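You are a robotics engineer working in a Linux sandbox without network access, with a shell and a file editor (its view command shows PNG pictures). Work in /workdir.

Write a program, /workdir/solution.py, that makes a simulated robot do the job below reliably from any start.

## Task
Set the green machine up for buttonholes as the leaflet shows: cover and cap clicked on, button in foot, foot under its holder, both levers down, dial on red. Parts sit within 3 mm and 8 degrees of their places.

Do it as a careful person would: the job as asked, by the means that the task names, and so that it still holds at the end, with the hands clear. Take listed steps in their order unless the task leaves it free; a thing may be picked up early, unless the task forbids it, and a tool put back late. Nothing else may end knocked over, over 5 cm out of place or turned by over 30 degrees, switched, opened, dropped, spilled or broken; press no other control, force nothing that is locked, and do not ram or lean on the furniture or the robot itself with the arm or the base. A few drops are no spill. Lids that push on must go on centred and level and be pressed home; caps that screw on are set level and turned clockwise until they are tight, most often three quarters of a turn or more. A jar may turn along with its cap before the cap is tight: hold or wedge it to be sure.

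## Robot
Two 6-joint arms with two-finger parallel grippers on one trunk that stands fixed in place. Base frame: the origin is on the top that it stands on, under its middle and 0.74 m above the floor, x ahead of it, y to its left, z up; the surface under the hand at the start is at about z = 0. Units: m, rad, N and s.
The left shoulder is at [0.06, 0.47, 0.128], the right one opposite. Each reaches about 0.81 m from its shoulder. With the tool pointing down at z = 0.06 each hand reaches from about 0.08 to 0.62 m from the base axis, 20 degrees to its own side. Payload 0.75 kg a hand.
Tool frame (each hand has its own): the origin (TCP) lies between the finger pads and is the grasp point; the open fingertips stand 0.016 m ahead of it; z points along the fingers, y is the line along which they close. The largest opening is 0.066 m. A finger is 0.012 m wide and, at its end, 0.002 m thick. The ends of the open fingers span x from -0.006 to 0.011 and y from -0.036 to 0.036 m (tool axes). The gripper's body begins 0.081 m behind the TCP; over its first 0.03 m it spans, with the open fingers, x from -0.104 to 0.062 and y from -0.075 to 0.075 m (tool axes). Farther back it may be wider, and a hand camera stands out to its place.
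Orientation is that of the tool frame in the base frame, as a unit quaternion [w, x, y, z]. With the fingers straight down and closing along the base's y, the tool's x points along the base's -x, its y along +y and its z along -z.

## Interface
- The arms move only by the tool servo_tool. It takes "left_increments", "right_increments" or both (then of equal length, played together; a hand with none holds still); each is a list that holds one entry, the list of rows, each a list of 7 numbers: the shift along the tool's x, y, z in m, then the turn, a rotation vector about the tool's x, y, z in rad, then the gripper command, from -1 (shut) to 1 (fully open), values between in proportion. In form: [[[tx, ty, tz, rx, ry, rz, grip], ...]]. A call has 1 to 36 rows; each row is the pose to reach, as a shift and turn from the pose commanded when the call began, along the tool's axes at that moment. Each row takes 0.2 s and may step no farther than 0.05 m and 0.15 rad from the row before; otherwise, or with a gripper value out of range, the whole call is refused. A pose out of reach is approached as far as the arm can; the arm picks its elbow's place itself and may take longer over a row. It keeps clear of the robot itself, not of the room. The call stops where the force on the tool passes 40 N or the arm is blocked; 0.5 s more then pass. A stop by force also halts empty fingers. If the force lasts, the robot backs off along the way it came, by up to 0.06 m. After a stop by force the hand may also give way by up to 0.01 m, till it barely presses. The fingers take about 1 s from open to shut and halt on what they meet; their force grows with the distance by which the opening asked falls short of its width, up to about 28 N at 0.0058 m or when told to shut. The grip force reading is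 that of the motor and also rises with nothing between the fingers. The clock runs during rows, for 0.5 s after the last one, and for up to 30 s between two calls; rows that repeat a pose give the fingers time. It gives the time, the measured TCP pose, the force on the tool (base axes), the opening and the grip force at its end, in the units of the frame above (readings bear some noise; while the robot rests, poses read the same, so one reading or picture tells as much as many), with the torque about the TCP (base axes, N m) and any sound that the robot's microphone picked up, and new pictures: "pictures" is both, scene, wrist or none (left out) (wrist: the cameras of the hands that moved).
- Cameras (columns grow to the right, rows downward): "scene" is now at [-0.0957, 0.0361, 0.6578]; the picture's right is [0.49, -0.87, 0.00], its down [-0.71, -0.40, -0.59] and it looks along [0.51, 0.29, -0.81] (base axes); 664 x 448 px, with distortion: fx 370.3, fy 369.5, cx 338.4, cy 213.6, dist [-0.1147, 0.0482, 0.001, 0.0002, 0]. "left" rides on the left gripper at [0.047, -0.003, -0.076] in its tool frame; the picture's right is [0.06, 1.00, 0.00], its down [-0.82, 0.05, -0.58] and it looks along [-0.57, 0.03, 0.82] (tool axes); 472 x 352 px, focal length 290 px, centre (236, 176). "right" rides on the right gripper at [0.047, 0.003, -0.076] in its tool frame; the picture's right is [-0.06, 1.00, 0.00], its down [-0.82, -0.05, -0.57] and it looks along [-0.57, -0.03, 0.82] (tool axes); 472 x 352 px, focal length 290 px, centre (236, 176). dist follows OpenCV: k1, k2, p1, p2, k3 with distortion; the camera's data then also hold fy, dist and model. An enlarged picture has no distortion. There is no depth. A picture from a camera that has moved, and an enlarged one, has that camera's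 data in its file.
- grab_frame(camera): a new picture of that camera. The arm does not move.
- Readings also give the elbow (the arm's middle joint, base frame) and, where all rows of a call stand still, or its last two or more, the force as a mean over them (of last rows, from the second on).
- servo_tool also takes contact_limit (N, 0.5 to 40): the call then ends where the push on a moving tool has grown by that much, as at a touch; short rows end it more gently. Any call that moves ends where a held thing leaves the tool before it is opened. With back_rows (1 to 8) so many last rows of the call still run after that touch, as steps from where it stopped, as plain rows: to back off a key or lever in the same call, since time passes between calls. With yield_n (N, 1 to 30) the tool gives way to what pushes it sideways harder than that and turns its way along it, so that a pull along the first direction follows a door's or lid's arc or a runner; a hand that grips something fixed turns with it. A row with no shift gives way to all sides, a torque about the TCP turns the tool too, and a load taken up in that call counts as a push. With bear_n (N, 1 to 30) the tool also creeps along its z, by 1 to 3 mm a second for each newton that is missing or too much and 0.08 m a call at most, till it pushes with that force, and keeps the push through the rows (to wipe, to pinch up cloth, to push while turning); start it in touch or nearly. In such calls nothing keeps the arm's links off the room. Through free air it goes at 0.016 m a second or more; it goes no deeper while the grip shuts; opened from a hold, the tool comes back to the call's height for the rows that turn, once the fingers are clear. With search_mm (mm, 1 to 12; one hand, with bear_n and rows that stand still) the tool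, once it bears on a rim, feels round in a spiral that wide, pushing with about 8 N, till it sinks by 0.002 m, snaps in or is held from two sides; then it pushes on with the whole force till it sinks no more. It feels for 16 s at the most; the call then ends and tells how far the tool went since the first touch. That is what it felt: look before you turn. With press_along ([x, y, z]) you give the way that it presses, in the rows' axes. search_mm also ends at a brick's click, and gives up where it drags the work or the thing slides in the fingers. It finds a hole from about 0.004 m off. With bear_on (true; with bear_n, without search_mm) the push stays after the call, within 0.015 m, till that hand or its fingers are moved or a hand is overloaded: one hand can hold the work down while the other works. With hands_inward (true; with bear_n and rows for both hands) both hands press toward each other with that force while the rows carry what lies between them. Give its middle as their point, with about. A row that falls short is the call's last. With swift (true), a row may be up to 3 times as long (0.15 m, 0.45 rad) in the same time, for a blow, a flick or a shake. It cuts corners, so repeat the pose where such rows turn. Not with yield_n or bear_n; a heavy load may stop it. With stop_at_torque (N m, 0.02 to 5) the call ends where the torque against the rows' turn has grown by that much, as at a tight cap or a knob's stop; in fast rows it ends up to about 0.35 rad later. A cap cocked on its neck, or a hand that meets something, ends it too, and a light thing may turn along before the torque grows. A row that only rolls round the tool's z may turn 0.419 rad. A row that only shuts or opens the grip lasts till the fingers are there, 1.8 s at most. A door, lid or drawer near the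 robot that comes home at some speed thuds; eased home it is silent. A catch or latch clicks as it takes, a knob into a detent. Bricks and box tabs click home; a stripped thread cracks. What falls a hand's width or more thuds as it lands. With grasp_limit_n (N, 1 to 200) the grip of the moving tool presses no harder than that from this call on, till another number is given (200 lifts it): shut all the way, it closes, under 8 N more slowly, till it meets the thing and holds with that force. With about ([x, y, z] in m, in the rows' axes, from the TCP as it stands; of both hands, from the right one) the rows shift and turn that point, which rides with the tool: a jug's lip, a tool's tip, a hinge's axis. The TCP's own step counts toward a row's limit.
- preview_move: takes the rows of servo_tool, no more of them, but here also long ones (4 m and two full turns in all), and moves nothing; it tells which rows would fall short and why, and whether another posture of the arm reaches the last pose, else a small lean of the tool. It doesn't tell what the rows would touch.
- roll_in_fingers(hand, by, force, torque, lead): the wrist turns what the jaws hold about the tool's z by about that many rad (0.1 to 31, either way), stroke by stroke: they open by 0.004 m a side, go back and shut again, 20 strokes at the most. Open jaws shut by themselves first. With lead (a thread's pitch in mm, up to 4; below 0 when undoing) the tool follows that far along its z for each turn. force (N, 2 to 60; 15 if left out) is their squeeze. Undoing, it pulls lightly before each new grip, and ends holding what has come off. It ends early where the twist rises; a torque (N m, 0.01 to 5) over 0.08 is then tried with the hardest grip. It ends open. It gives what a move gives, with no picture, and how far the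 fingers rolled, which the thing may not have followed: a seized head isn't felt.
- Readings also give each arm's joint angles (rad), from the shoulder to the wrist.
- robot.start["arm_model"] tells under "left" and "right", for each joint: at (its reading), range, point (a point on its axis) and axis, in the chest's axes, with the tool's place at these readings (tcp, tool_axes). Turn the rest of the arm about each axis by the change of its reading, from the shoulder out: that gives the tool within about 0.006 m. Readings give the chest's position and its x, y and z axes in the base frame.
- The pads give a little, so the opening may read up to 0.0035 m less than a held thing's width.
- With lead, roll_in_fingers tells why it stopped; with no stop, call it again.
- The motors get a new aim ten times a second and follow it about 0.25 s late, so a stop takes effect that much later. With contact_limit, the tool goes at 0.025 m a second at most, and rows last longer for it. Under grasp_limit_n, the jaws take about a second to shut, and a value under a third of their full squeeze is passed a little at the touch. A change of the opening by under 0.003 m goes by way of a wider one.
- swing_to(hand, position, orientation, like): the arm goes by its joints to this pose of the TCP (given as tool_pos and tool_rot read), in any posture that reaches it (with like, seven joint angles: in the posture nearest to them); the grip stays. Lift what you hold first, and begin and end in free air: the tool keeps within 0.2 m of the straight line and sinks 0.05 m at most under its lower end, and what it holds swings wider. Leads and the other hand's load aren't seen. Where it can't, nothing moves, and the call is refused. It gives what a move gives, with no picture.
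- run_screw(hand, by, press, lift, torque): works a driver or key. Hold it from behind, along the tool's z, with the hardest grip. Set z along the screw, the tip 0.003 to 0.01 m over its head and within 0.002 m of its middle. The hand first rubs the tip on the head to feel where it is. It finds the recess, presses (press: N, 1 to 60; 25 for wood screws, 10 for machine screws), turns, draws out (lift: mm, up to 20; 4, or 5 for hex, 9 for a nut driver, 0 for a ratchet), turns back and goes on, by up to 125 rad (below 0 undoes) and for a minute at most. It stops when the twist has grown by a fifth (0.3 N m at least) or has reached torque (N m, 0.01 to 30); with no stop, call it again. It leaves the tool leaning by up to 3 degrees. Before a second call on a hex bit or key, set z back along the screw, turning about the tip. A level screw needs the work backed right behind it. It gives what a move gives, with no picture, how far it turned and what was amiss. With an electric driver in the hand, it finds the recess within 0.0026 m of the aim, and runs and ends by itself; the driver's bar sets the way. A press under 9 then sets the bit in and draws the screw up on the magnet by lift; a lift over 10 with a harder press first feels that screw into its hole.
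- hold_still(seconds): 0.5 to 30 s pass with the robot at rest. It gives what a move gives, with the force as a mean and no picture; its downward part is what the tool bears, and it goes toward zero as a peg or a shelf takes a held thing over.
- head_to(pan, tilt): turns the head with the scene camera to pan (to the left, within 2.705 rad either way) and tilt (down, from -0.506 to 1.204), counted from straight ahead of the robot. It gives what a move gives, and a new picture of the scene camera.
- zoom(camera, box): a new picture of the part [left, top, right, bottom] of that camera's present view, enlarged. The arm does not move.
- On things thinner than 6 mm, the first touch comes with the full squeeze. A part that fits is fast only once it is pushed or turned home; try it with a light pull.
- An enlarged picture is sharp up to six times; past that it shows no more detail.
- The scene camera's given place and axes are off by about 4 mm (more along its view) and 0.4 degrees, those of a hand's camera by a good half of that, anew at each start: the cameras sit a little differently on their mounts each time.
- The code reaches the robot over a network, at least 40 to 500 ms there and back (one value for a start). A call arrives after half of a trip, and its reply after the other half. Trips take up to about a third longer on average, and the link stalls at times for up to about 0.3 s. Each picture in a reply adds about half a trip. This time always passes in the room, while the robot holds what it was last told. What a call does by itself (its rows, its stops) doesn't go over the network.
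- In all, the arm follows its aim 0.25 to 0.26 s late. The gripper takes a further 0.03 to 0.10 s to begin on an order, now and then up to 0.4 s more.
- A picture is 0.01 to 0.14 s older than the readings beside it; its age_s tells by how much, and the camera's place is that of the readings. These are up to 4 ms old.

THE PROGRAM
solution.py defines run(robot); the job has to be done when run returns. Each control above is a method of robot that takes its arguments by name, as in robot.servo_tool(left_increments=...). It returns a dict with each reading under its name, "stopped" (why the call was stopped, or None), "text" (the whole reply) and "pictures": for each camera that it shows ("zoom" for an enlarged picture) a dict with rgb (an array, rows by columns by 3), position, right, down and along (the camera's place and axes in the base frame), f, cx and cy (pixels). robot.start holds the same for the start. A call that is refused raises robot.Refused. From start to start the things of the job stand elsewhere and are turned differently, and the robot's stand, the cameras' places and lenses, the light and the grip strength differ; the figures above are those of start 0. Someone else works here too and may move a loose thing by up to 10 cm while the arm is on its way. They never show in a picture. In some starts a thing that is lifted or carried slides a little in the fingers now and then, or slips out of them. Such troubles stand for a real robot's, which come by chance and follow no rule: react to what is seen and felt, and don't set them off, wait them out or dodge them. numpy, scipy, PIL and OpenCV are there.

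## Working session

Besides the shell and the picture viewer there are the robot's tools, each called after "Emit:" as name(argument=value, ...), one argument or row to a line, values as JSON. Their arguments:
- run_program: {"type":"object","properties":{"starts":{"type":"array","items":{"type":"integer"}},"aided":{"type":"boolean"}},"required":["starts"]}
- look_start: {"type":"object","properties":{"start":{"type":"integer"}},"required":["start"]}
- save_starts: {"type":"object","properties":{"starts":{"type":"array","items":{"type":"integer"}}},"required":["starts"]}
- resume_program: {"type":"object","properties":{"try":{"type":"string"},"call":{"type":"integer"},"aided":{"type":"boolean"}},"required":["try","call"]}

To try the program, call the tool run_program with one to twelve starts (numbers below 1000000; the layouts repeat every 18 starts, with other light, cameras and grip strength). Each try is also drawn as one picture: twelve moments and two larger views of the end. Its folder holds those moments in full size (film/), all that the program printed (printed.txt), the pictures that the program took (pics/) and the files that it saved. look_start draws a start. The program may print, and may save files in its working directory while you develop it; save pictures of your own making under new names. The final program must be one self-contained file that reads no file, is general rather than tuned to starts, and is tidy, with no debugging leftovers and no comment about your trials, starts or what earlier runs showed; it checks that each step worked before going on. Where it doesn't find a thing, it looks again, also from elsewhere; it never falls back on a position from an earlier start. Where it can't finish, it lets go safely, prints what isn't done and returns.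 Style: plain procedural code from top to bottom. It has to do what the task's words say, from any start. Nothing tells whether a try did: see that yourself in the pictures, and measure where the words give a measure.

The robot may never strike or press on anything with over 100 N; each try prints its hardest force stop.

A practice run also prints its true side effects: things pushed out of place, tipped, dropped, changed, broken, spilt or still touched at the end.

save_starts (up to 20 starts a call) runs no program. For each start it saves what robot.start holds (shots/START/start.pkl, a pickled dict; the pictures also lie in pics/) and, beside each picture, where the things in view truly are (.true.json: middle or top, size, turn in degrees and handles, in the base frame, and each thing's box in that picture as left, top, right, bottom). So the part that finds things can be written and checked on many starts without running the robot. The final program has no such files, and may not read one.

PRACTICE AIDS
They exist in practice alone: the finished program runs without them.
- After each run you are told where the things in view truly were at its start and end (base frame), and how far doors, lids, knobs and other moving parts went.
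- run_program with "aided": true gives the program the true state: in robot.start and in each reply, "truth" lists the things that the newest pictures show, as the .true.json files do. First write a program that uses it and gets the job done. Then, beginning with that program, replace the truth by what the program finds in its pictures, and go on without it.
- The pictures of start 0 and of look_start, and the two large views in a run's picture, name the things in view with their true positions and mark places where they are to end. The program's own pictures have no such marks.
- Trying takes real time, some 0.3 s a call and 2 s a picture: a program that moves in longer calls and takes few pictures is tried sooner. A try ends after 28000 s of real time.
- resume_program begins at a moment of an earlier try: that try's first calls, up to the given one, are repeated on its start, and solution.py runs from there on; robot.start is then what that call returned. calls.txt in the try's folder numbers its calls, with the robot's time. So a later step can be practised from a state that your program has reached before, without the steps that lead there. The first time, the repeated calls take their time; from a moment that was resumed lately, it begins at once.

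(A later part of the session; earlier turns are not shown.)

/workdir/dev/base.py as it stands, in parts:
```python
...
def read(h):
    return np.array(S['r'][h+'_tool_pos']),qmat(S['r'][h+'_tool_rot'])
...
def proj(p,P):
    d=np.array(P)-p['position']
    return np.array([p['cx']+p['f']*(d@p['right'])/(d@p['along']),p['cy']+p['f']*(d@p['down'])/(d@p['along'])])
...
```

View /workdir/pics/m.png

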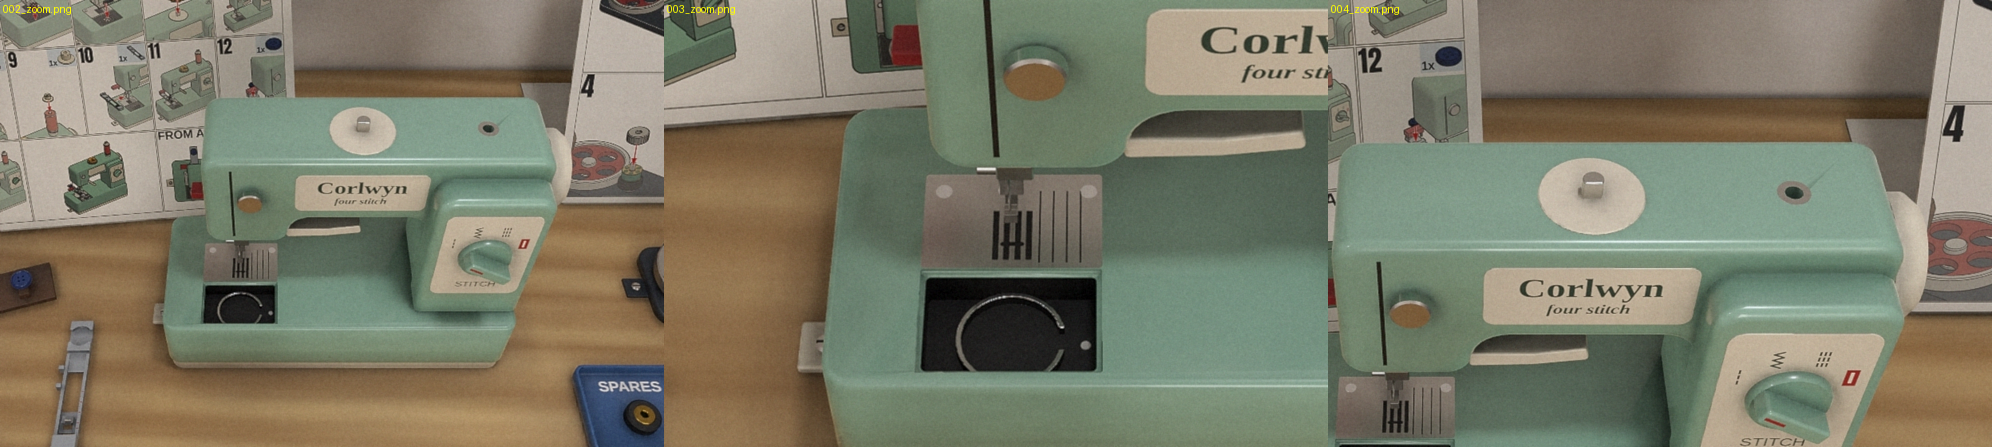

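```bash
cd /workdir; cat > dev/io_.py <<'E'
import json,numpy as np,glob
from PIL import Image
def load(f):
    d=json.load(open(f.replace('.png','.json')))
    d={k:(np.array(v) if isinstance(v,list) else v) for k,v in d.items()}
    d['rgb']=np.array(Image.open(f).convert('RGB')); return d
E
cat > dev/ba0.py <<'E'
import sys; sys.path.insert(0,'dev')
from io_ import *
from scipy.optimize import least_squares
from scipy.spatial.transform import Rotation as Rot
D='runs/005_start6/pics/'
obs={
'002':((0,0),dict(H=(488,128),T=(363,120),RM=(524,244),K=(249,205),SB=(233,235),ST=(230,172),D=(270,313),S1=(211,248),S2=(272,248),TAB=(160,313))),
'003':((664,0),dict(K=(1035,79),SB=(996,157),S1=(944,191),S2=(1088,191),P1=(927,175),P2=(1102,175),W4=(921,269),W3=(1103,269),W2=(1103,373),W1=(914,373),D=(1085,345),LT=(1305,148))),
'004':((1328,0),dict(H=(1794,192),T=(1593,179),RM=(1851,378),K=(1409,313),ST=(1380,262),SB=(1385,365),S1=(1351,387),S2=(1446,387),P2=(1455,376),LT=(1588,359))),
'006':((0,0),dict(H=(194,167),T=(343,298),S2=(387,167))),
'009':((472,0),dict(H=(558,278),T=(755,316),RM=(529,56),K=(928,220),S2=(829,64))),
'016':((0,352),dict(W3=(163,486),W4=(302,556),W2=(246,433),W1=(393,505),S2=(99,538),P2=(77,542),S1=(219,585))),
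'021':((472,352),dict(W2=(571,517),W1=(772,410),W4=(847,527),W3=(657,613),D=(635,526),S1=(878,616),S2=(727,681),P1=(909,624),P2=(727,701))),
'023':((944,352),dict(W2=(1036,426),W1=(1281,399),W4=(1306,470),W3=(1099,487),S1=(1303,516),S2=(1148,526),P1=(1326,520))),
'026':((1416,352),dict(W2=(1473,415),W3=(1582,447),W4=(1677,376),D=(1539,387),S1=(1751,417),P1=(1779,416),SB=(1588,632))),
'028':((0,704),dict(W2=(52,781),W3=(170,790),D=(116,743),S1=(280,748),P1=(307,741),P2=(277,799))),
'031':((472,704),dict(W1=(521,747),W2=(533,893),W3=(646,903),W4=(652,758),D=(594,859),S1=(753,783),P1=(778,769))),
'034':((944,704),dict(H=(1066,1010),T=(1138,979),K=(1170,779),ST=(1199,827))),
}
pics={k:load(D+k+'_zoom.png') for k in obs}
names=sorted({n for o in obs.values() for n in o[1]}-{'TAB','LT'})
cams=['002','006','009','016','021','023','026','028','031','034']
ci={k:(0 if k<'005' else cams.index(k)) for k in obs}
def cam(k,x):
    p=pics[k]; c=x[ci[k]*6:ci[k]*6+6]
    R=np.array([p['right'],p['down'],p['along']]).T
    return p['position']+c[:3],Rot.from_rotvec(c[3:]).as_matrix()@R
def res(x):
    P=dict(zip(names,x[60:].reshape(-1,3))); r=[]
    for k,(o,pts) in obs.items():
        t,R=cam(k,x); p=pics[k]
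        for n,uv in pts.items():
            if n in P:
                d=R.T@(P[n]-t); r+=[(p['cx']+p['f']*d[0]/d[2]-uv[0]+o[0]-.5),(p['cy']+p['f']*d[1]/d[2]-uv[1]+o[1]-.5)]
    r+=list(x[:3]/0.003)+list(x[3:6]/0.005)
    for i in range(1,10): r+=list(x[6*i:6*i+3]/0.01)+list(x[6*i+3:6*i+6]/0.05)
    for a,b in (('W1','W2'),('W3','W4'),('P1','P2'),('S1','S2')): r+=[(P[a]-P[b])[0]/1e-4,(P[a]-P[b])[2]/1e-4]
    for a,b in (('W1','W4'),('W2','W3'),('W1','P1'),('W2','P2')): r+=[(P[a]-P[b])[1]/3e-4,(P[a]-P[b])[2]/1e-4]
    r+=[(P['ST']-P['SB'])[0]/1e-4,(P['ST']-P['SB'])[1]/1e-4]
    return np.array(r)
x=np.r_[np.zeros(60),np.tile([0.33,0,0.1],len(names))]
s=least_squares(res,x,loss='soft_l1',x_scale=0.01)
print(np.abs(s.fun).max(),np.std(s.fun))
for n,p in zip(names,s.x[60:].reshape(-1,3)): print(n,(p*1000).round(1))
for i,c in enumerate(cams): print(c,(s.x[6*i:6*i+3]*1000).round(1),np.degrees(s.x[6*i+3:6*i+6]).round(2))
import pickle; pickle.dump({k:cam(k,s.x) for k in obs},open('dev/cams0.pkl','wb'))
E
python3 dev/ba0.py
```

```text
9.67293680130723 1.0845955109432968
D [307.7   0.5  51.8]
H [ 354.6 -164.   235.9]
K [316.2  16.1 192.6]
P1 [374.   60.6  68. ]
P2 [374.   -5.8  68. ]
RM [ 295.1 -195.3  169.6]
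S1 [366.2  53.9  68.4]
S2 [366.2  -1.   68.4]
SB [320.9  30.  147.3]
ST [320.9  30.  223.3]
T [353.3 -68.8 244.6]
W1 [286.   60.7  68. ]
W2 [286.   -5.7  68. ]
W3 [330.3  -5.5  68. ]
W4 [330.3  60.7  68. ]
002 [ 1.9 -0.6  0.6] [-0.01 -0.11 -0.04]
006 [-31.8   5.3  -7.3] [-1.98 -8.38 -2.43]
009 [-9.9  3.8 -2.1] [-0.74 -1.62 -1.63]
016 [-1.8 -6.3  4.9] [ 0.02  0.6  -0.01]
021 [-1.1 -0.6 -0. ] [-1.2   0.1  -0.01]
023 [-5.  -5.2 -3.6] [-0.28  0.08  0.44]
026 [ 1.3  3.5 -5.2] [-1.77 -0.47 -0.27]
028 [ 6.4  1.8 -1.2] [-0.45  0.64  0.59]
031 [ 3.8 -0.2  3. ] [-0.46  0.01 -0.19]
034 [-4.6  3.9  4.3] [-0.43 -0.25  0.17]
```

```bash
cd /workdir; mkdir -p src; cat > src/a_geom.py <<'E'
"""Sets the green sewing machine up for buttonholes, in the order of its leaflet.

Every thing is known by a small model of its edges. Fitting these models to the pictures tells
where the things are, where the hand truly is and how a part lies in the fingers.
Shapes are given in mm, all else in m and rad; poses are 4 x 4 matrices.
"""
import cv2
import numpy as np
from scipy.spatial.transform import Rotation

MM = 0.001
DEG = np.pi / 180
X, Y, Z = np.eye(3)


# ---------------------------------------------------------------- poses

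def unit(v):
    v = np.asarray(v, float)
    return v / np.maximum(np.linalg.norm(v, axis=-1, keepdims=True), 1e-12)


def pose(place=(0, 0, 0), turn=(0, 0, 0)):
    """The pose with this place and this turn (a matrix or a rotation vector)."""
    turn = np.asarray(turn, float)
    T = np.eye(4)
    T[:3, :3] = turn if turn.ndim == 2 else cv2.Rodrigues(turn)[0]
    T[:3, 3] = place
    return T


def inv(T):
    return pose(-T[:3, :3].T @ T[:3, 3], T[:3, :3].T)


def apply(T, points):
    return np.asarray(points, float) @ T[:3, :3].T + T[:3, 3]


def turn_of(T):
    return Rotation.from_matrix(T[:3, :3]).as_rotvec()


def yaw_of(T):
    return np.arctan2(T[1, 0] - T[0, 1], T[0, 0] + T[1, 1])


def wrap(angle):
    return (angle + np.pi) % (2 * np.pi) - np.pi


def shifted(T, by):
    return pose(by) @ T


def turned(T, by, about):
    return pose(about, by) @ pose(-np.asarray(about)) @ T


def tool_axes(heading, lean=0.0):
    """Fingers down, the hand's camera facing heading, the fingertips leant that way by lean."""
    return (pose(turn=Z * heading) @ pose(turn=-Y * lean))[:3, :3] @ np.diag([-1.0, 1.0, -1.0])
E
cat > src/b_edges.py <<'E'


# ---------------------------------------------------------------- edge models
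# A row of a model: point, tangent, direction to the inside, outward normal of the face that has
# to be seen (or 0), the change of colour from outside to inside (or 0: any), radius of a limb.

ANY = (0, 0, 0)
DARK = (-0.58, -0.58, -0.58)
LIGHT = (0.58, 0.58, 0.58)
RED = (0.75, -0.55, -0.35)
CREAM = (0.95, -0.1, 0.1)
BLUE = (-0.7, 0.0, 0.7)
YELLOW = (0.4, 0.4, -0.8)


def edge_rows(points, tangents, inside, face, tone, limb=0.0):
    n = len(points)
    columns = [np.asarray(points) * MM, unit(tangents), unit(inside), face, tone]
    return np.column_stack([np.broadcast_to(c, (n, 3)) for c in columns] + [np.full(n, limb * MM)])


def line(a, b, inside, face=Z, tone=ANY, step=2.5):
    a, b = np.array(a, float), np.array(b, float)
    n = max(2, int(np.linalg.norm(b - a) / step))
    return edge_rows(a + np.outer((np.arange(n) + 0.5) / n, b - a), b - a, inside, face, tone)


def circle(centre, radius, tone=ANY, face=Z, span=(0, 360), n=None):
    """A level circle; with face 'out' or 'in' it is seen only where its wall faces the camera."""
    n = n or int(np.clip(radius * 3.5, 14, 56) * (span[1] - span[0]) / 360 + 1)
    a = (span[0] + (np.arange(n) + 0.5) / n * (span[1] - span[0])) * DEG
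    out = np.column_stack([np.cos(a), np.sin(a), 0 * a])
    if isinstance(face, str):
        face = out if face == 'out' else -out
    return edge_rows(np.asarray(centre) + radius * out, np.cross(Z, out), -out, face, tone)


def rectangle(low, high, tone=ANY, corner=0.5, step=2.5, face=None):
    """The sides of a rectangle that is level or faces the robot, less its corners."""
    low, high = np.array(low, float), np.array(high, float)
    flat = int(np.argmin(high - low))
    face = (Z if flat == 2 else -X) if face is None else face
    rows = []
    for along in {0, 1, 2} - {flat}:
        across = 3 - flat - along
        for at, sign in ((low, 1), (high, -1)):
            a, b = at.copy(), at.copy()
            a[along], b[along] = low[along] + corner, high[along] - corner
            rows.append(line(a, b, sign * np.eye(3)[across], face, tone, step))
    return np.vstack(rows)


def limbs(centre, low, high, radius, tone=ANY, step=2.5):
    """The two outlines of an upright cylinder."""
    n = max(2, int((high - low) / step))
    points = [(*centre, z) for z in low + (np.arange(n) + 0.5) / n * (high - low)]
    return np.vstack([edge_rows(points, Z, X, ANY, tone, side * radius) for side in (1, -1)])


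def box(x, y, z):
    return np.array([[x[0], y[0], z[0]], [x[1], y[1], z[1]]], float) * MM


def drum(radius, low, high, centre=(0, 0)):
    return np.array([*centre, radius, low, high], float) * MM


def model(edges, boxes=(), drums=()):
    """Edges, with the boxes and upright cylinders that may hide them."""
    return {'edges': np.vstack(edges), 'boxes': list(boxes), 'drums': list(drums)}


def hidden(shape, points, eye):
    """Which points the shape hides from the eye, all in the shape's own frame."""
    ray = eye - points
    ray[np.abs(ray) < 1e-9] = 1e-9
    least = 1.0 * MM / np.linalg.norm(ray, axis=1)
    out = np.zeros(len(points), bool)
    for low, high in shape['boxes']:
        a, b = (low - points) / ray, (high - points) / ray
        out |= np.minimum(np.maximum(a, b).min(1), 1) - np.maximum(np.minimum(a, b).max(1), 0) > least
    for cx, cy, radius, low, high in shape['drums']:
        off = points[:, :2] - (cx, cy)
        square = (ray[:, :2] ** 2).sum(1)
        middle = -(off * ray[:, :2]).sum(1) / square
        half = np.sqrt(np.maximum(middle ** 2 - ((off ** 2).sum(1) - radius ** 2) / square, 0))
        a, b = (low - points[:, 2]) / ray[:, 2], (high - points[:, 2]) / ray[:, 2]
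        enter = np.maximum(np.maximum(middle - half, np.minimum(a, b)), 0)
        out |= np.minimum(np.minimum(middle + half, np.maximum(a, b)), 1) - enter > least
    return out


# ---------------------------------------------------------------- fitting models to pictures
# A view holds a picture, its lens, the camera's pose and the things that may stand in the way.

def make_view(picture, camera):
    rgb = picture['rgb']
    return {'rgb': rgb, 'log': np.log(rgb.astype(np.float32) + 24), 'camera': camera, 'f': picture['f'],
            'centre': np.array([picture['cx'], picture['cy']]) - 0.5, 'screens': [], 'mask': None, 'cache': {}}


def camera_of(picture):
    axes = np.column_stack([picture['right'], picture['down'], picture['along']])
    return pose(picture['position'], Rotation.from_matrix(axes).as_matrix())


def project(view, points):
    d = apply(inv(view['camera']), points)
    return view['centre'] + view['f'] * d[..., :2] / np.maximum(d[..., 2:], 1e-3)


def on_level(view, pixels, height):
    """The points at this height that the pixels show."""
    flat = (np.asarray(pixels, float) - view['centre']) / view['f']
    ray = np.concatenate([flat, np.ones_like(flat[..., :1])], -1) @ view['camera'][:3, :3].T
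    eye = view['camera'][:3, 3]
    return eye + ray * ((height - eye[2]) / np.minimum(ray[..., 2:], -1e-6))


def in_sight(view, pixels, margin=3):
    h, w = view['rgb'].shape[:2]
    ok = ((pixels > margin) & (pixels < (w - 1 - margin, h - 1 - margin))).all(1)
    if view['mask'] is not None:
        ok[ok] = view['mask'][pixels[ok, 1].astype(int), pixels[ok, 0].astype(int)] == 0
    return ok


def outline(view, shape, T):
    """The edge points that the view should show: in space, in the picture, their normals, their tones."""
    e = shape['edges']
    eye = apply(inv(T), view['camera'][:3, 3])
    points, inside = e[:, 0:3].copy(), e[:, 6:9].copy()
    limb = e[:, 15] != 0
    side = unit(np.cross(e[limb, 3:6], eye - points[limb])) * e[limb, 15:]
    points[limb] += side
    inside[limb] = -unit(side)
    facing = (e[:, 9:12] * unit(eye - points)).sum(1)
    ok = ((facing > 0.12) | ~e[:, 9:12].any(1)) & ~hidden(shape, points, eye)
    world = apply(T, points)
    for other, place in view['screens']:
        if other is not shape:
            ok &= ~hidden(other, apply(inv(place), world), apply(inv(place), view['camera'][:3, 3]))
    pixels = project(view, world)
    along = unit(project(view, apply(T, points + 1e-4 * e[:, 3:6])) - pixels)
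    normals = along[:, ::-1] * (1, -1)
    normals *= np.where(((project(view, apply(T, points + 1e-4 * inside)) - pixels) * normals).sum(1) < 0, -1, 1)[:, None]
    ok &= in_sight(view, pixels) & (apply(inv(view['camera']), world)[:, 2] > 0.02)
    return world[ok], pixels[ok], normals[ok], e[ok, 12:15]


def slopes(view, shrink):
    """The picture's colour gradients, at a fraction of its size."""
    if shrink not in view['cache']:
        image = cv2.GaussianBlur(view['log'], (0, 0), 0.9 * shrink)[::shrink, ::shrink]
        view['cache'][shrink] = [cv2.Sobel(image, cv2.CV_32F, *d, scale=0.125) for d in ((1, 0), (0, 1))]
    return view['cache'][shrink]


def strength(across, along, tone):
    """How much of an edge of that tone the gradients across and along it show."""
    any_tone = ~tone.any(-1)
    plain = np.sqrt((across ** 2).sum(-1))
    return (np.where(any_tone, 0.8 * plain, (across * tone).sum(-1))
            - 0.7 * np.sqrt((along ** 2).sum(-1)) * np.where(any_tone, 1.0, 0.6))


def shift_scores(view, shape, T, reach, shrink):
    """How well the outline matches when it is shifted by up to reach pixels."""
    _, pixels, normals, tones = outline(view, shape, T)
    n = int(np.ceil(reach / shrink))
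    if len(pixels) < 8:
        return np.zeros((2 * n + 1, 2 * n + 1))
    key = (shrink, n)
    if key not in view['cache']:
        view['cache'][key] = [cv2.copyMakeBorder(g, n, n + 1, n, n + 1, cv2.BORDER_CONSTANT) for g in slopes(view, shrink)]
    gx, gy = view['cache'][key]
    total = np.zeros((2 * n + 1, 2 * n + 1), np.float32)
    chosen = np.linspace(0, len(pixels) - 1, min(len(pixels), 160)).astype(int)
    for (u, v), (a, b), tone in zip(np.round(pixels[chosen] / shrink).astype(int),
                                    normals[chosen].astype(np.float32), tones[chosen].astype(np.float32)):
        wx, wy = gx[v:v + 2 * n + 1, u:u + 2 * n + 1], gy[v:v + 2 * n + 1, u:u + 2 * n + 1]
        s = np.maximum(strength(wx * a + wy * b, wy * a - wx * b, tone), 0)
        total += s / (s + 0.035)
    return total / len(chosen)


def nearest_edges(view, pixels, normals, tones, reach):
    """The way from each point along its normal to the best edge, and how clear that edge is."""
    steps = np.arange(-reach - 1, reach + 1.01, 0.5, dtype=np.float32)
    grid = (pixels[:, None] + steps[None, :, None] * normals[:, None]).astype(np.float32)
    gx, gy = (cv2.remap(g, grid[..., 0], grid[..., 1], cv2.INTER_CUBIC) for g in slopes(view, 1))
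    a, b = normals[:, 0, None, None], normals[:, 1, None, None]
    s = strength(gx * a + gy * b, gy * a - gx * b, tones[:, None])
    peak = (s[:, 1:-1] >= s[:, :-2]) & (s[:, 1:-1] >= s[:, 2:]) & (s[:, 1:-1] > 0)
    clear = np.where(peak, s[:, 1:-1] / (np.abs(s[:, 1:-1]) + 0.025), 0)
    best = np.argmax(clear * np.exp(-0.5 * (steps[1:-1] / reach) ** 2), 1)
    i = np.arange(len(best))
    before, at, after = s[i, best], s[i, best + 1], s[i, best + 2]
    way = steps[best + 1] + 0.25 * np.clip((after - before) / np.maximum(2 * at - before - after, 1e-6), -1, 1)
    return way, clear[i, best]


def freedoms(about, shift, turn, axes=np.eye(3)):
    """Ways in which a pose may be off: columns of shift and turn, one standard deviation each."""
    shift, turn = np.broadcast_to(shift, 3), np.broadcast_to(turn, 3)
    columns = [np.r_[a * s, 0, 0, 0] for a, s in zip(axes.T, shift) if s]
    columns += [np.r_[np.cross(about, a), a] * t for a, t in zip(axes.T, turn) if t]
    return np.array(columns).T


def pixel_motion(view, world, free):
    """How the pixels of these points move with each freedom."""
    moves = free[:3].T[None] + np.cross(free[3:].T[None], world[:, None])
    moves = moves @ view['camera'][:3, :3]
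    d = apply(inv(view['camera']), world)[:, None]
    return view['f'] * (moves[..., :2] - moves[..., 2:] * d[..., :2] / d[..., 2:]) / d[..., 2:]


def displaced(T, twist):
    """The pose after a small motion, which is carried out about the pose's own origin."""
    place = T[:3, 3]
    return shifted(turned(T, twist[3:], place), twist[:3] + np.cross(twist[3:], place))


def refine(views, shape, T, free, start=None, reaches=(6, 4, 3, 2, 2)):
    """Draws the model onto the edges near it. Gives its pose, the share of its edges that were met, and
    the freedoms that are left."""
    x = np.zeros(free.shape[1]) if start is None else start.copy()
    met, normal_matrix = 0.0, np.eye(len(x))
    for reach in reaches:
        rows, ways, clears = [], [], []
        for view in views:
            world, pixels, normals, tones = outline(view, shape, displaced(T, free @ x))
            if len(world):
                way, clear = nearest_edges(view, pixels, normals, tones, reach)
                rows.append((pixel_motion(view, world, free) * normals[:, None]).sum(-1))
                ways.append(way)
                clears.append(clear)
        if sum(map(len, ways)) < 10:
            return T, 0.0, free
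        J, way, clear = np.vstack(rows), np.concatenate(ways), np.concatenate(clears)
        step = np.zeros(len(x))
        for scale in (reach / 2, reach / 3, reach / 4, reach / 4):
            weight = clear ** 2 / (1 + ((way - J @ step) / scale) ** 2) ** 2 / max(1.0, reach / 2) ** 2
            normal_matrix = (J.T * weight) @ J + np.eye(len(x))
            step = np.linalg.solve(normal_matrix, (J.T * weight) @ way - x)
        x += step
        met = float(np.mean(np.minimum(clear / 0.45, 1) * np.exp(-0.5 * ((way - J @ step) / 0.9) ** 2)))
    return displaced(T, free @ x), met, free @ np.linalg.cholesky(np.linalg.inv(normal_matrix))


def fit(view, shape, T, free, reach, spins=(0.0,), tries=3):
    """Seeks the model within reach pixels of its pose, also spun about its own z, and refines the best finds."""
    shrink = int(np.clip(round(reach / 16), 1, 4))
    finds = []
    for spin in spins:
        spun = T @ pose(turn=Z * spin)
        scores = shift_scores(view, shape, spun, reach, shrink)
        for v, u in np.argwhere((scores == cv2.dilate(scores, np.ones((5, 5)))) & (scores > 0.8 * scores.max())):
            finds.append((-scores[v, u], len(finds), spun, (np.array([u, v]) - len(scores) // 2) * shrink))
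    best = (T, 0.0, free)
    for _, _, spun, shift in sorted(finds)[:tries]:
        motion = pixel_motion(view, outline(view, shape, spun)[0].mean(0, keepdims=True), free)[0]
        start = motion @ np.linalg.solve(motion.T @ motion + 0.01 * np.eye(2), shift)
        found = refine([view], shape, spun, free, start, (4 + 2 * shrink, 3 + shrink, 4, 3, 2, 2))
        best = max(best, found, key=lambda f: f[1])
    return best
E
cat > dev/dv.py <<'E'
import sys,glob,os,pickle,json; sys.path.insert(0,'/workdir/dev')
from io_ import load
from PIL import Image
import numpy as np
np.set_printoptions(suppress=True,precision=3,linewidth=160)
for f in sorted(glob.glob('/workdir/src/[a-y]_*.py')): exec(compile(open(f).read(),f,'exec'))
def overlay(view,items,k=2,crop=None):
    im=cv2.resize(view['rgb'],None,fx=k,fy=k,interpolation=cv2.INTER_CUBIC)
    for (shape,T),col in zip(items,[(255,0,255),(0,255,255),(255,255,0),(0,255,0)]*9):
        _,px,n,t=outline(view,shape,T)
        for p in px: cv2.circle(im,tuple(np.round(((p+.5)*k-.5)*16).astype(int).tolist()),16,col,-1,cv2.LINE_AA,4)
    return im
def sheet(ims,cols,out='/workdir/pics/m.png'):
    W=max(i.shape[1] for i in ims);H=max(i.shape[0] for i in ims); cols=min(cols,len(ims))
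    M=np.zeros((H*((len(ims)+cols-1)//cols),W*cols,3),np.uint8)
    for k,i in enumerate(ims): M[H*(k//cols):H*(k//cols)+i.shape[0],W*(k%cols):W*(k%cols)+i.shape[1]]=i
    Image.fromarray(M).save(out)
def lview(f):
    p=load(f); return make_view(p,camera_of(p))
def show(T): return f"{(T[:3,3]*1000).round(2)} {np.degrees(turn_of(T)).round(2)}"
E
cat > dev/tri.py <<'E'
from dv import *
D='/workdir/runs/005_start6/pics/'
cams=pickle.load(open('/workdir/dev/cams0.pkl','rb'))
V={}
for k,(t,R) in cams.items():
    V[k]=lview(D+k+'_zoom.png'); V[k]['camera']=pose(t,R)
def onp(k,uv,ax,val):
    v=V[k]; r=v['camera'][:3,:3]@np.r_[(np.array(uv)-v['centre'])/v['f'],1]; e=v['camera'][:3,3]
    return ((e+r*(val/1000-e[ax])/r[ax])*1000).round(1)
if __name__=='__main__':
    o=np.array([1328,0])
    for n,uv in dict(labTL=(1483,268),labBR=(1698,325),).items(): print(n,onp('004',uv-o,0,320.9))
    for n,uv in dict(dl=(1538,197),dr=(1645,197),dt=(1592,158),db=(1592,235),hl=(1777,192),hr=(1811,192),topback=(1600,143),topleft=(1333,190),topright=(1890,190),front=(1600,245)).items(): print(n,onp('004',uv-o,2,235.9))
    for n,uv in dict(pTL=(446,217),pTR=(546,217),pBL=(429,292),pBR=(513,292),colBL=(415,309),colBR=(520,309)).items(): print(n,onp('002',uv,0,295))
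    for n,uv in dict(bedBL=(172,220),bedFL=(165,325),bedFR=(515,325),).items(): print(n,onp('002',uv,2,68))
    o=np.array([664,0])
    for n,uv in dict(a=(993,211),b=(1000,211),c=(1004,211),d=(1010,211),e=(1027,211),f=(1033,211),g=(1031,259),l1=(1041,191),l2=(1054,191),l3=(1068,191),l4=(1081,191),l4b=(1081,262),pf=(1050,268)).items(): print(n,onp('003',uv-o,2,68))
    for n,uv in dict(hb=(1050,166),ab=(1200,111),hr=(1126,140),hl=(928,100)).items(): print(n,onp('003',uv-o,0,322))
E
cd dev; python3 tri.py
```

```text
labTL [320.9 -18.  219.6]
labBR [ 320.9 -123.6  178.5]
dl [350.8 -43.8 235.9]
dr [350.8 -93.8 235.9]
dt [377.2 -70.9 235.9]
db [326.3 -67.3 235.9]
hl [ 354.1 -155.9  235.9]
hr [ 354.1 -171.8  235.9]
topback [387.8 -75.5 235.9]
topleft [355.4  52.  235.9]
topright [ 355.5 -209.   235.9]
front [320.1 -70.5 235.9]
pTL [ 295.  -129.8  202.4]
pTR [ 295.  -203.7  202.4]
pBL [ 295.  -132.4  103.6]
pBR [ 295.  -202.6  103.6]
colBL [ 295.  -124.4   77.5]
colBR [ 295.  -214.8   77.6]
bedBL [401.5  94.   68. ]
bedFL [284.7  91.   68. ]
bedFR [ 284.8 -210.8   68. ]
a [356.9  35.1  68. ]
b [356.9  32.5  68. ]
c [356.9  31.   68. ]
d [356.9  28.7  68. ]
e [356.9  22.3  68. ]
f [356.9  20.1  68. ]
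g [334.9  20.4  68. ]
l1 [366.3  17.2  68. ]
l2 [366.3  12.3  68. ]
l3 [366.3   7.   68. ]
l4 [366.3   2.1  68. ]
l4b [333.6   2.   68. ]
pf [330.9  13.4  68. ]
hb [322.   12.2 140.6]
ab [322.  -36.8 169.7]
hr [322.  -13.1 154.6]
hl [322.   50.9 175.3]
```

```bash
cd /workdir/dev; cat > calib.py <<'E'
from dv import *
def calibrate(build,par,views,fixed=(),Ts=None,sig=(0.01,0.05),reaches=(8,6,5,4,3,3,2,2,2),groups=None,psig=3.0,extra=None):
    """free model params + free camera pose for each group of views"""
    names=[k for k in par if k not in fixed]; par=dict(par); p0=dict(par)
    groups=groups or list(range(len(views))); ng=max(groups)+1
    Ts=Ts or [np.eye(4)]*len(views)
    cam0=[v['camera'].copy() for v in views]
    tot=np.zeros(6*ng)
    for reach in reaches:
        sh=build(par); shs=[build({**par,n:par[n]+1e-5}) for n in names]
        Js,W,C=[],[],[]
        for v,g,T in zip(views,groups,Ts):
            w,px,n,t=outline(v,sh,T)
            if len(w)==0: continue
            way,clear=nearest_edges(v,px,n,t,reach)
            J=np.zeros((len(w),len(names)+6*ng))
            for i,s in enumerate(shs):
                p2=outline(v,s,T)[1]
                if p2.shape==px.shape: J[:,i]=((p2-px)*n).sum(1)/1e-5*psig
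            sg=sig[g] if isinstance(sig,list) else sig
            free=freedoms(v['camera'][:3,3],*sg)
            J[:,len(names)+6*g:len(names)+6*g+6]=(pixel_motion(v,w,free)*n[:,None]).sum(-1)
            Js.append(J);W.append(way);C.append(clear)
        J,way,clear=np.vstack(Js),np.concatenate(W),np.concatenate(C)
        x=np.r_[[(par[n]-p0[n])/psig for n in names],tot]; step=np.zeros(len(x))
        for sc in (reach/2,reach/3,reach/4,reach/4):
            wt=clear**2/(1+((way-J@step)/sc)**2)**2/max(1,reach/2)**2
            H=(J.T*wt)@J+np.eye(len(x)); step=np.linalg.solve(H,(J.T*wt)@way-x)
        for i,n in enumerate(names): par[n]+=step[i]*psig
        tot+=step[len(names):]
        for v,g in zip(views,groups):
            sg=sig[g] if isinstance(sig,list) else sig
            tw=freedoms(v['camera'][:3,3],*sg)@step[len(names)+6*g:len(names)+6*g+6]
            v['camera']=displaced(v['camera'],-tw)
    sd=np.sqrt(np.diag(np.linalg.inv(H)))*psig
    print('median resid',np.median(np.abs(way-J@step)).round(2))
    print(', '.join(f'{n}={par[n]:.2f}'+(f'(±{sd[i]:.1f})' if sd[i]>0.25 else '') for i,n in enumerate(names)))
    return par
E
cat > mach.py <<'E'
from calib import *
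from tri import V
def build(p):
    g=type('o',(),p); zb=g.zb
    E=[rectangle((g.wx0,g.wy0,zb),(g.wx1,g.wy1,zb),ANY),
       rectangle((g.wx0+g.lw,g.wy0+g.lw,zb-g.ld),(g.wx1-g.lw,g.wy1-g.lw,zb-g.ld),DARK),
       circle((g.rx,g.ry,g.rz),g.ro,LIGHT,span=(-70,250)),circle((g.rx,g.ry,g.rz),g.ri,DARK,span=(-70,250)),
       circle((g.rx,g.dy,g.dz),g.dr,LIGHT),
       rectangle((g.px0,g.py0,zb),(g.px1,g.py1,zb),ANY),
       circle((g.sx,g.sy0,zb),g.sr,ANY),circle((g.sx,g.sy1,zb),g.sr,ANY)]
    for y in (g.b0,g.b1,g.b2,g.b3): E.append(rectangle((g.bx0,y-g.bw,zb),(g.bx1,y+g.bw,zb),DARK))
    E+=[rectangle((g.fx,g.ly0,g.lz0),(g.fx,g.ly1,g.lz1),CREAM,5,4),rectangle((g.cx,g.dy0,g.dz0),(g.cx,g.dy1,g.dz1),CREAM,6,4),
        rectangle((g.cx,g.my0,g.mz0),(g.cx,g.my1,g.mz1),RED),rectangle((g.fx,g.ty0,g.tz0),(g.fx,g.ty1,g.tz1),DARK,0.2,4),
        circle((g.ox,g.oy,g.zt),g.orr,CREAM),circle((g.hx,g.hy,g.zt),g.hr,ANY),circle((g.hx,g.hy,g.zt),g.hi,DARK),
        circle((g.ox,g.oy,g.zs),g.srr,ANY,span=(-120,120))]
    B=[box((275,g.wx0-.3),(-210,90),(0,zb-.2)),box((g.wx1+.3,400),(-210,90),(0,zb-.2)),box((275,400),(g.wy1+.3,90),(0,zb-.2)),box((275,400),(-210,g.wy0-.3),(0,zb-.2)),
       box((322,386),(-210,50),(172,235)),box((322,386),(-10,50),(142,235)),box((296,386),(-210,-122),(70,215)),box((343,362),(20,36),(78,142)),box((278,295),(-175,-150),(140,172))]
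    return model(E,B)
par=dict(zb=68,wx0=286,wx1=330,wy0=-5.6,wy1=60.7,lw=2,ld=2,rx=307.7,ry=27.5,rz=58,ro=20,ri=18,dy=0.5,dz=52,dr=2,px0=331,px1=374,py0=-5.8,py1=60.6,sx=366.2,sy0=-1,sy1=54,sr=3,
 b0=33.8,b1=29.8,b2=25.3,b3=21.2,bw=1.2,bx0=335,bx1=357,fx=321,ly0=-123.6,ly1=-18,lz0=178.5,lz1=219.6,cx=295,dy0=-203,dy1=-131,dz0=103.6,dz1=202.4,my0=-198.5,my1=-192,mz0=163,mz1=176,ty0=29,ty1=31,tz0=147.3,tz1=223.3,
 ox=352,oy=-69,zt=236,orr=25,hx=354,hy=-164,hr=8,hi=4,zs=245,srr=5)
if __name__=='__main__':
    from io_ import load
    D='/workdir/runs/005_start6/pics/'
    for k in('011','013'): V[k]=lview(D+k+'_zoom.png')
    for k in('006','009','011'):
        v=V[k]=lview(D+k+'_zoom.png')
        T,m,_=fit(v,build(par),np.eye(4),freedoms(v['camera'][:3,3],0.006,0.03),50,tries=6); print(k,m,show(T)); v['camera']=inv(T)@v['camera']
    del V['013']
    ks=sorted(V); groups=[0 if k<'005' else i-2 for i,k in enumerate(ks)]
    par=calibrate(build,par,[V[k] for k in ks],groups=groups,sig=[(0.002,0.004)]+[(0.01,0.05)]*20,reaches=(8,6,5,4,4,3,3,2,2,2,2))
    pickle.dump((par,{k:V[k]['camera'] for k in V}),open('mach.pkl','wb'))
    sheet([overlay(V[k],[(build(par),np.eye(4))],1.4 if k>'005' else 1) for k in ['003','004','006','009','011','021','023','031','034']],3)
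E
time python3 mach.py
```

```text
006 0.5926778932280408 [-8.23 -0.67  2.34] [0.28 0.82 1.04]
009 0.5304229782396447 [-1.25 -0.18  4.89] [-0.05  1.25  0.51]
011 0.38031464648925095 [3.35 4.2  2.81] [ 0.5  -0.15 -0.4 ]
median resid 0.21
zb=69.16(±0.9), wx0=285.90(±0.8), wx1=330.08(±0.8), wy0=-5.29(±0.6), wy1=61.09(±0.7), lw=2.16, ld=2.67, rx=307.93(±0.8), ry=27.88(±0.6), rz=56.47(±0.9), ro=20.23, ri=18.03, dy=0.64(±0.6), dz=52.24(±1.0), dr=1.99, px0=329.26(±0.8), px1=373.80(±0.9), py0=-5.58(±0.6), py1=61.27(±0.7), sx=365.68(±0.9), sy0=-0.49(±0.6), sy1=54.11(±0.7), sr=3.13, b0=34.02(±0.7), b1=29.95(±0.6), b2=25.71(±0.6), b3=21.65(±0.6), bw=1.00, bx0=334.36(±0.8), bx1=356.63(±0.8), fx=320.38(±0.8), ly0=-123.60(±3.0), ly1=-18.34(±0.6), lz0=180.09(±0.8), lz1=220.86(±0.8), cx=296.10(±0.8), dy0=-204.41(±0.8), dy1=-131.63(±0.7), dz0=101.31(±0.9), dz1=202.60(±0.8), my0=-198.13(±0.8), my1=-192.07(±0.8), mz0=163.45(±0.8), mz1=175.38(±0.8), ty0=29.18(±0.6), ty1=31.12(±0.6), tz0=148.02(±0.8), tz1=224.83(±0.8), ox=353.03(±0.8), oy=-68.86(±0.6), zt=235.15(±0.8), orr=25.16, hx=354.89(±0.8), hy=-163.83(±0.7), hr=7.87, hi=4.01, zs=245.14(±0.8), srr=5.10
real	0m20.327s
user	0m21.138s
sys	0m0.336s
```

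View /workdir/pics/m.png

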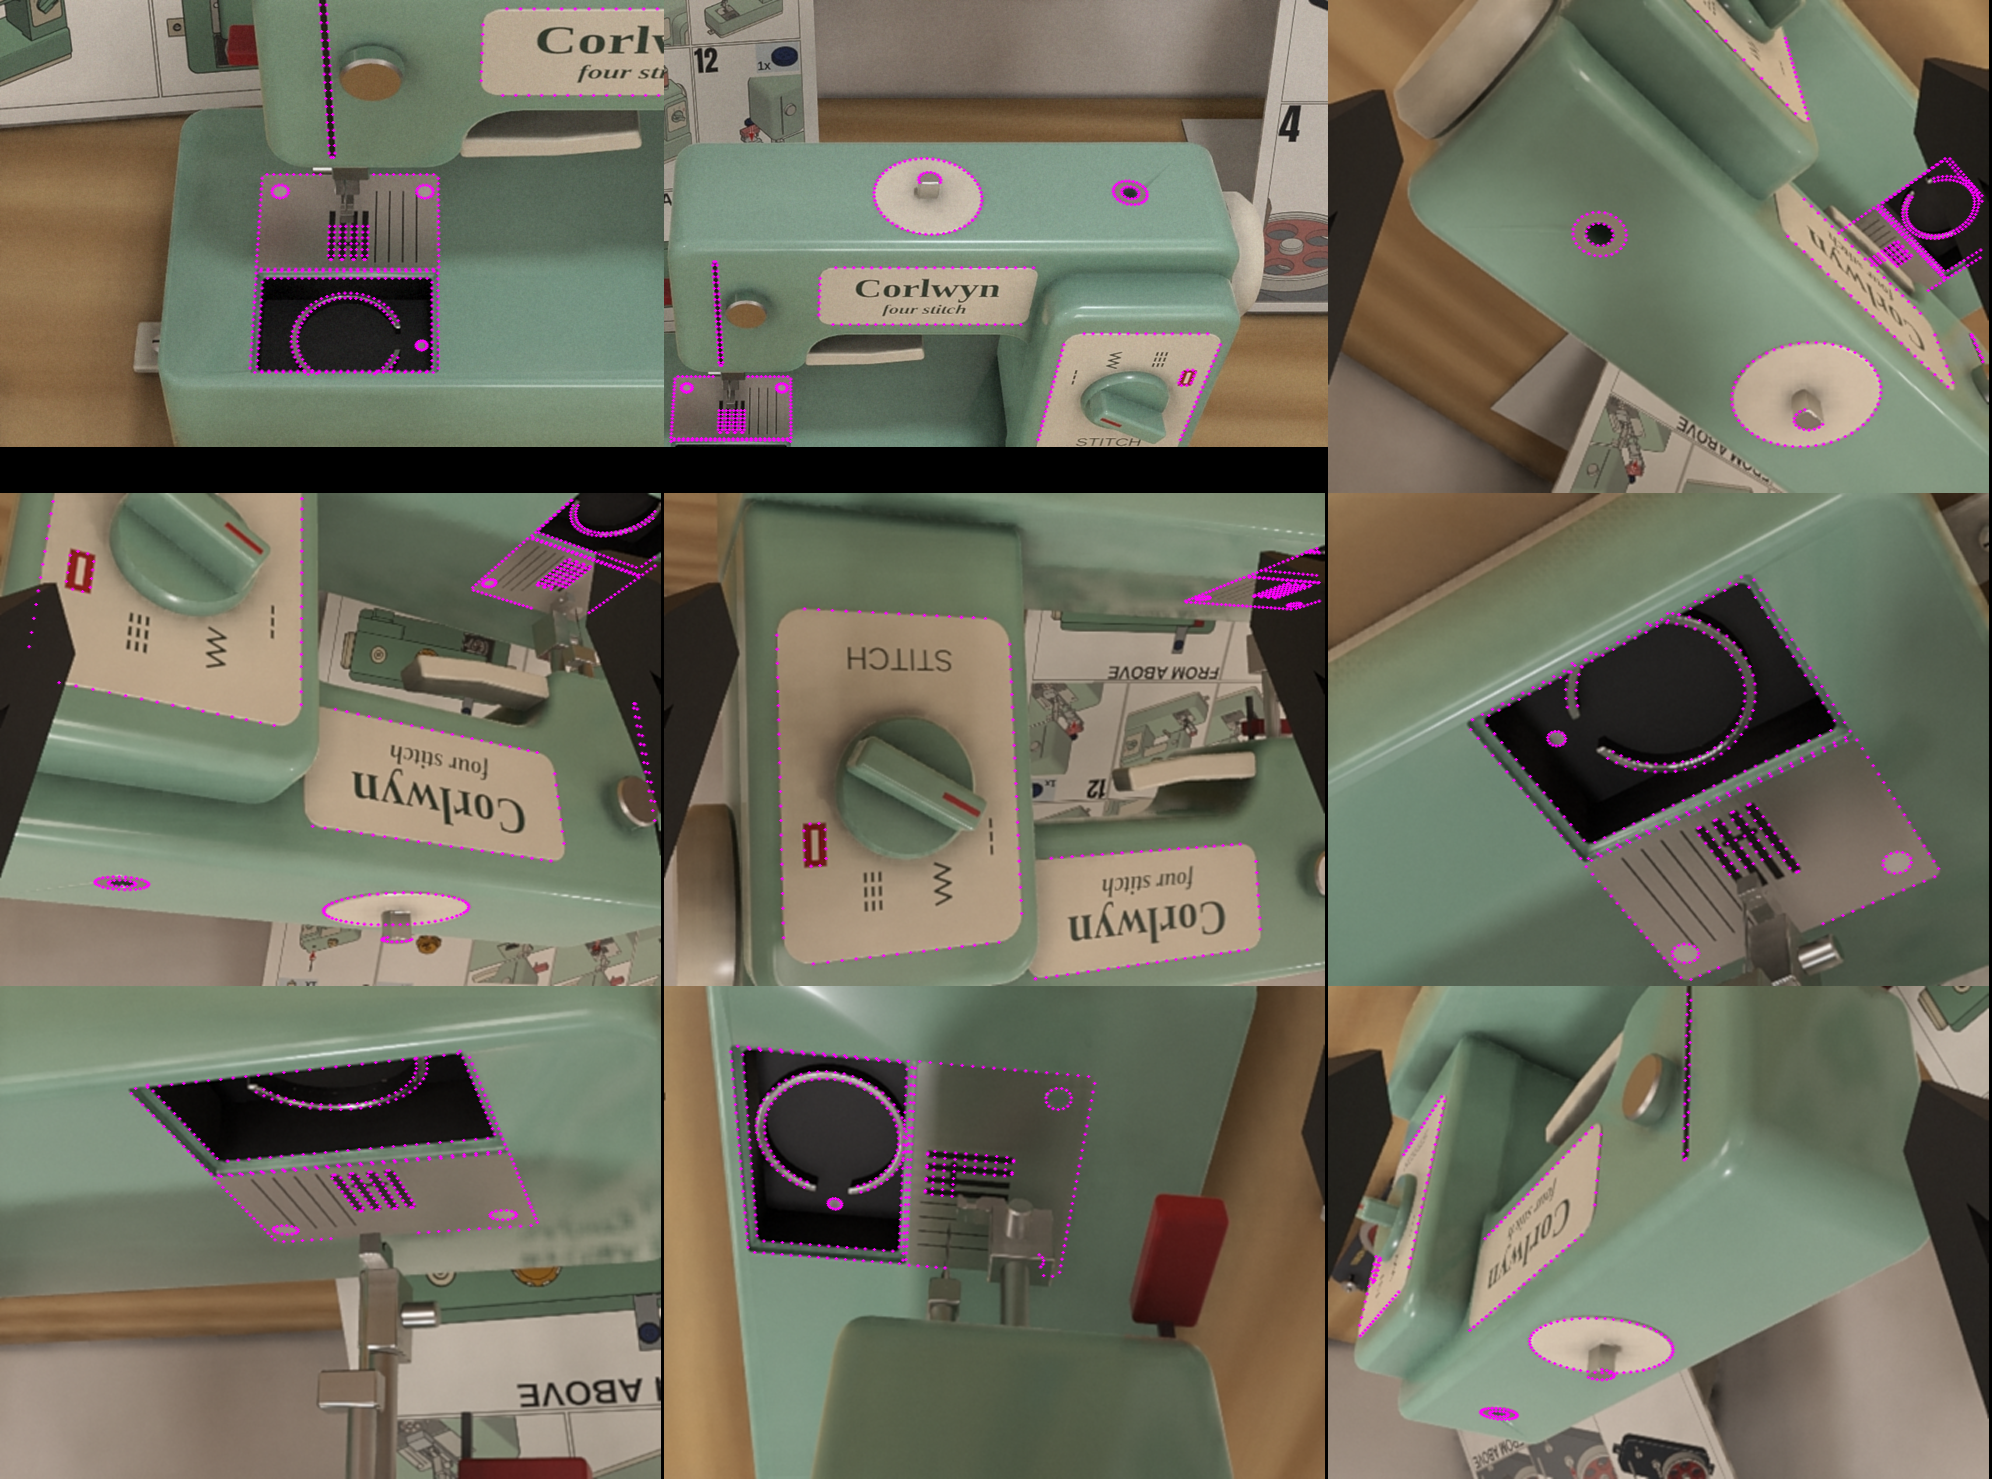

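```bash
cd /workdir/dev; cat >> dv.py <<'E'
def ortho(v,ax,val,r0,r1,k=8,T=np.eye(4),grid=10):
    """plane axis=val (mm); horizontal range r0 of the first other axis, vertical r1 (upwards)"""
    o=[i for i in range(3) if i!=ax]
    a=np.arange(r0[0],r0[1],np.sign(r0[1]-r0[0])/k); b=np.arange(r1[1],r1[0],-np.sign(r1[1]-r1[0])/k)
    P=np.zeros((len(b),len(a),3)); P[...,ax]=val; P[...,o[0]]=a[None]; P[...,o[1]]=b[:,None]
    px=project(v,apply(T,P/1000)).astype(np.float32)
    im=cv2.remap(v['rgb'],px[...,0],px[...,1],cv2.INTER_CUBIC)
    im=np.clip(im*(170/np.percentile(im,90)),0,255).astype(np.uint8); g=im.copy()
    for t in range(-1000,1000,grid):
        if min(r0)<t<max(r0): c=int(abs(t-r0[0])*k); cv2.line(g,(c,0),(c,9999),(0,0,255)); cv2.putText(im,str(t),(c+1,12),0,.4,(255,255,0));cv2.putText(g,str(t),(c+1,12),0,.4,(255,255,0))
        if min(r1)<t<max(r1): c=int(abs(r1[1]-t)*k); cv2.line(g,(0,c),(9999,c),(0,0,255)); cv2.putText(im,str(t),(1,c-1),0,.4,(255,255,0));cv2.putText(g,str(t),(1,c-1),0,.4,(255,255,0))
    return cv2.addWeighted(im,.65,g,.35,0)
E
cat > o1.py <<'E'
from dv import *
par,C=pickle.load(open('mach.pkl','rb')); D='/workdir/runs/005_start6/pics/'
def V(k,f=None):
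    v=lview(D+(f or k+'_zoom')+'.png'); v['camera']=C[k]; return v
if __name__=='__main__':
  sheet([ortho(V('028'),1,31,(325,385),(65,115),10,grid=5),ortho(V('026'),1,31,(325,385),(65,115),10,grid=5),ortho(V('023'),0,343,(60,0),(65,115),10,grid=5),
  ortho(V('028','027_left'),1,50,(270,420),(120,245),4),ortho(V('011','010_right'),0,321,(70,-80),(110,235),4),ortho(V('011'),0,278,(-130,-190),(130,180),10,grid=5)],3)
E
python3 o1.py
```

```text
(no output)
```

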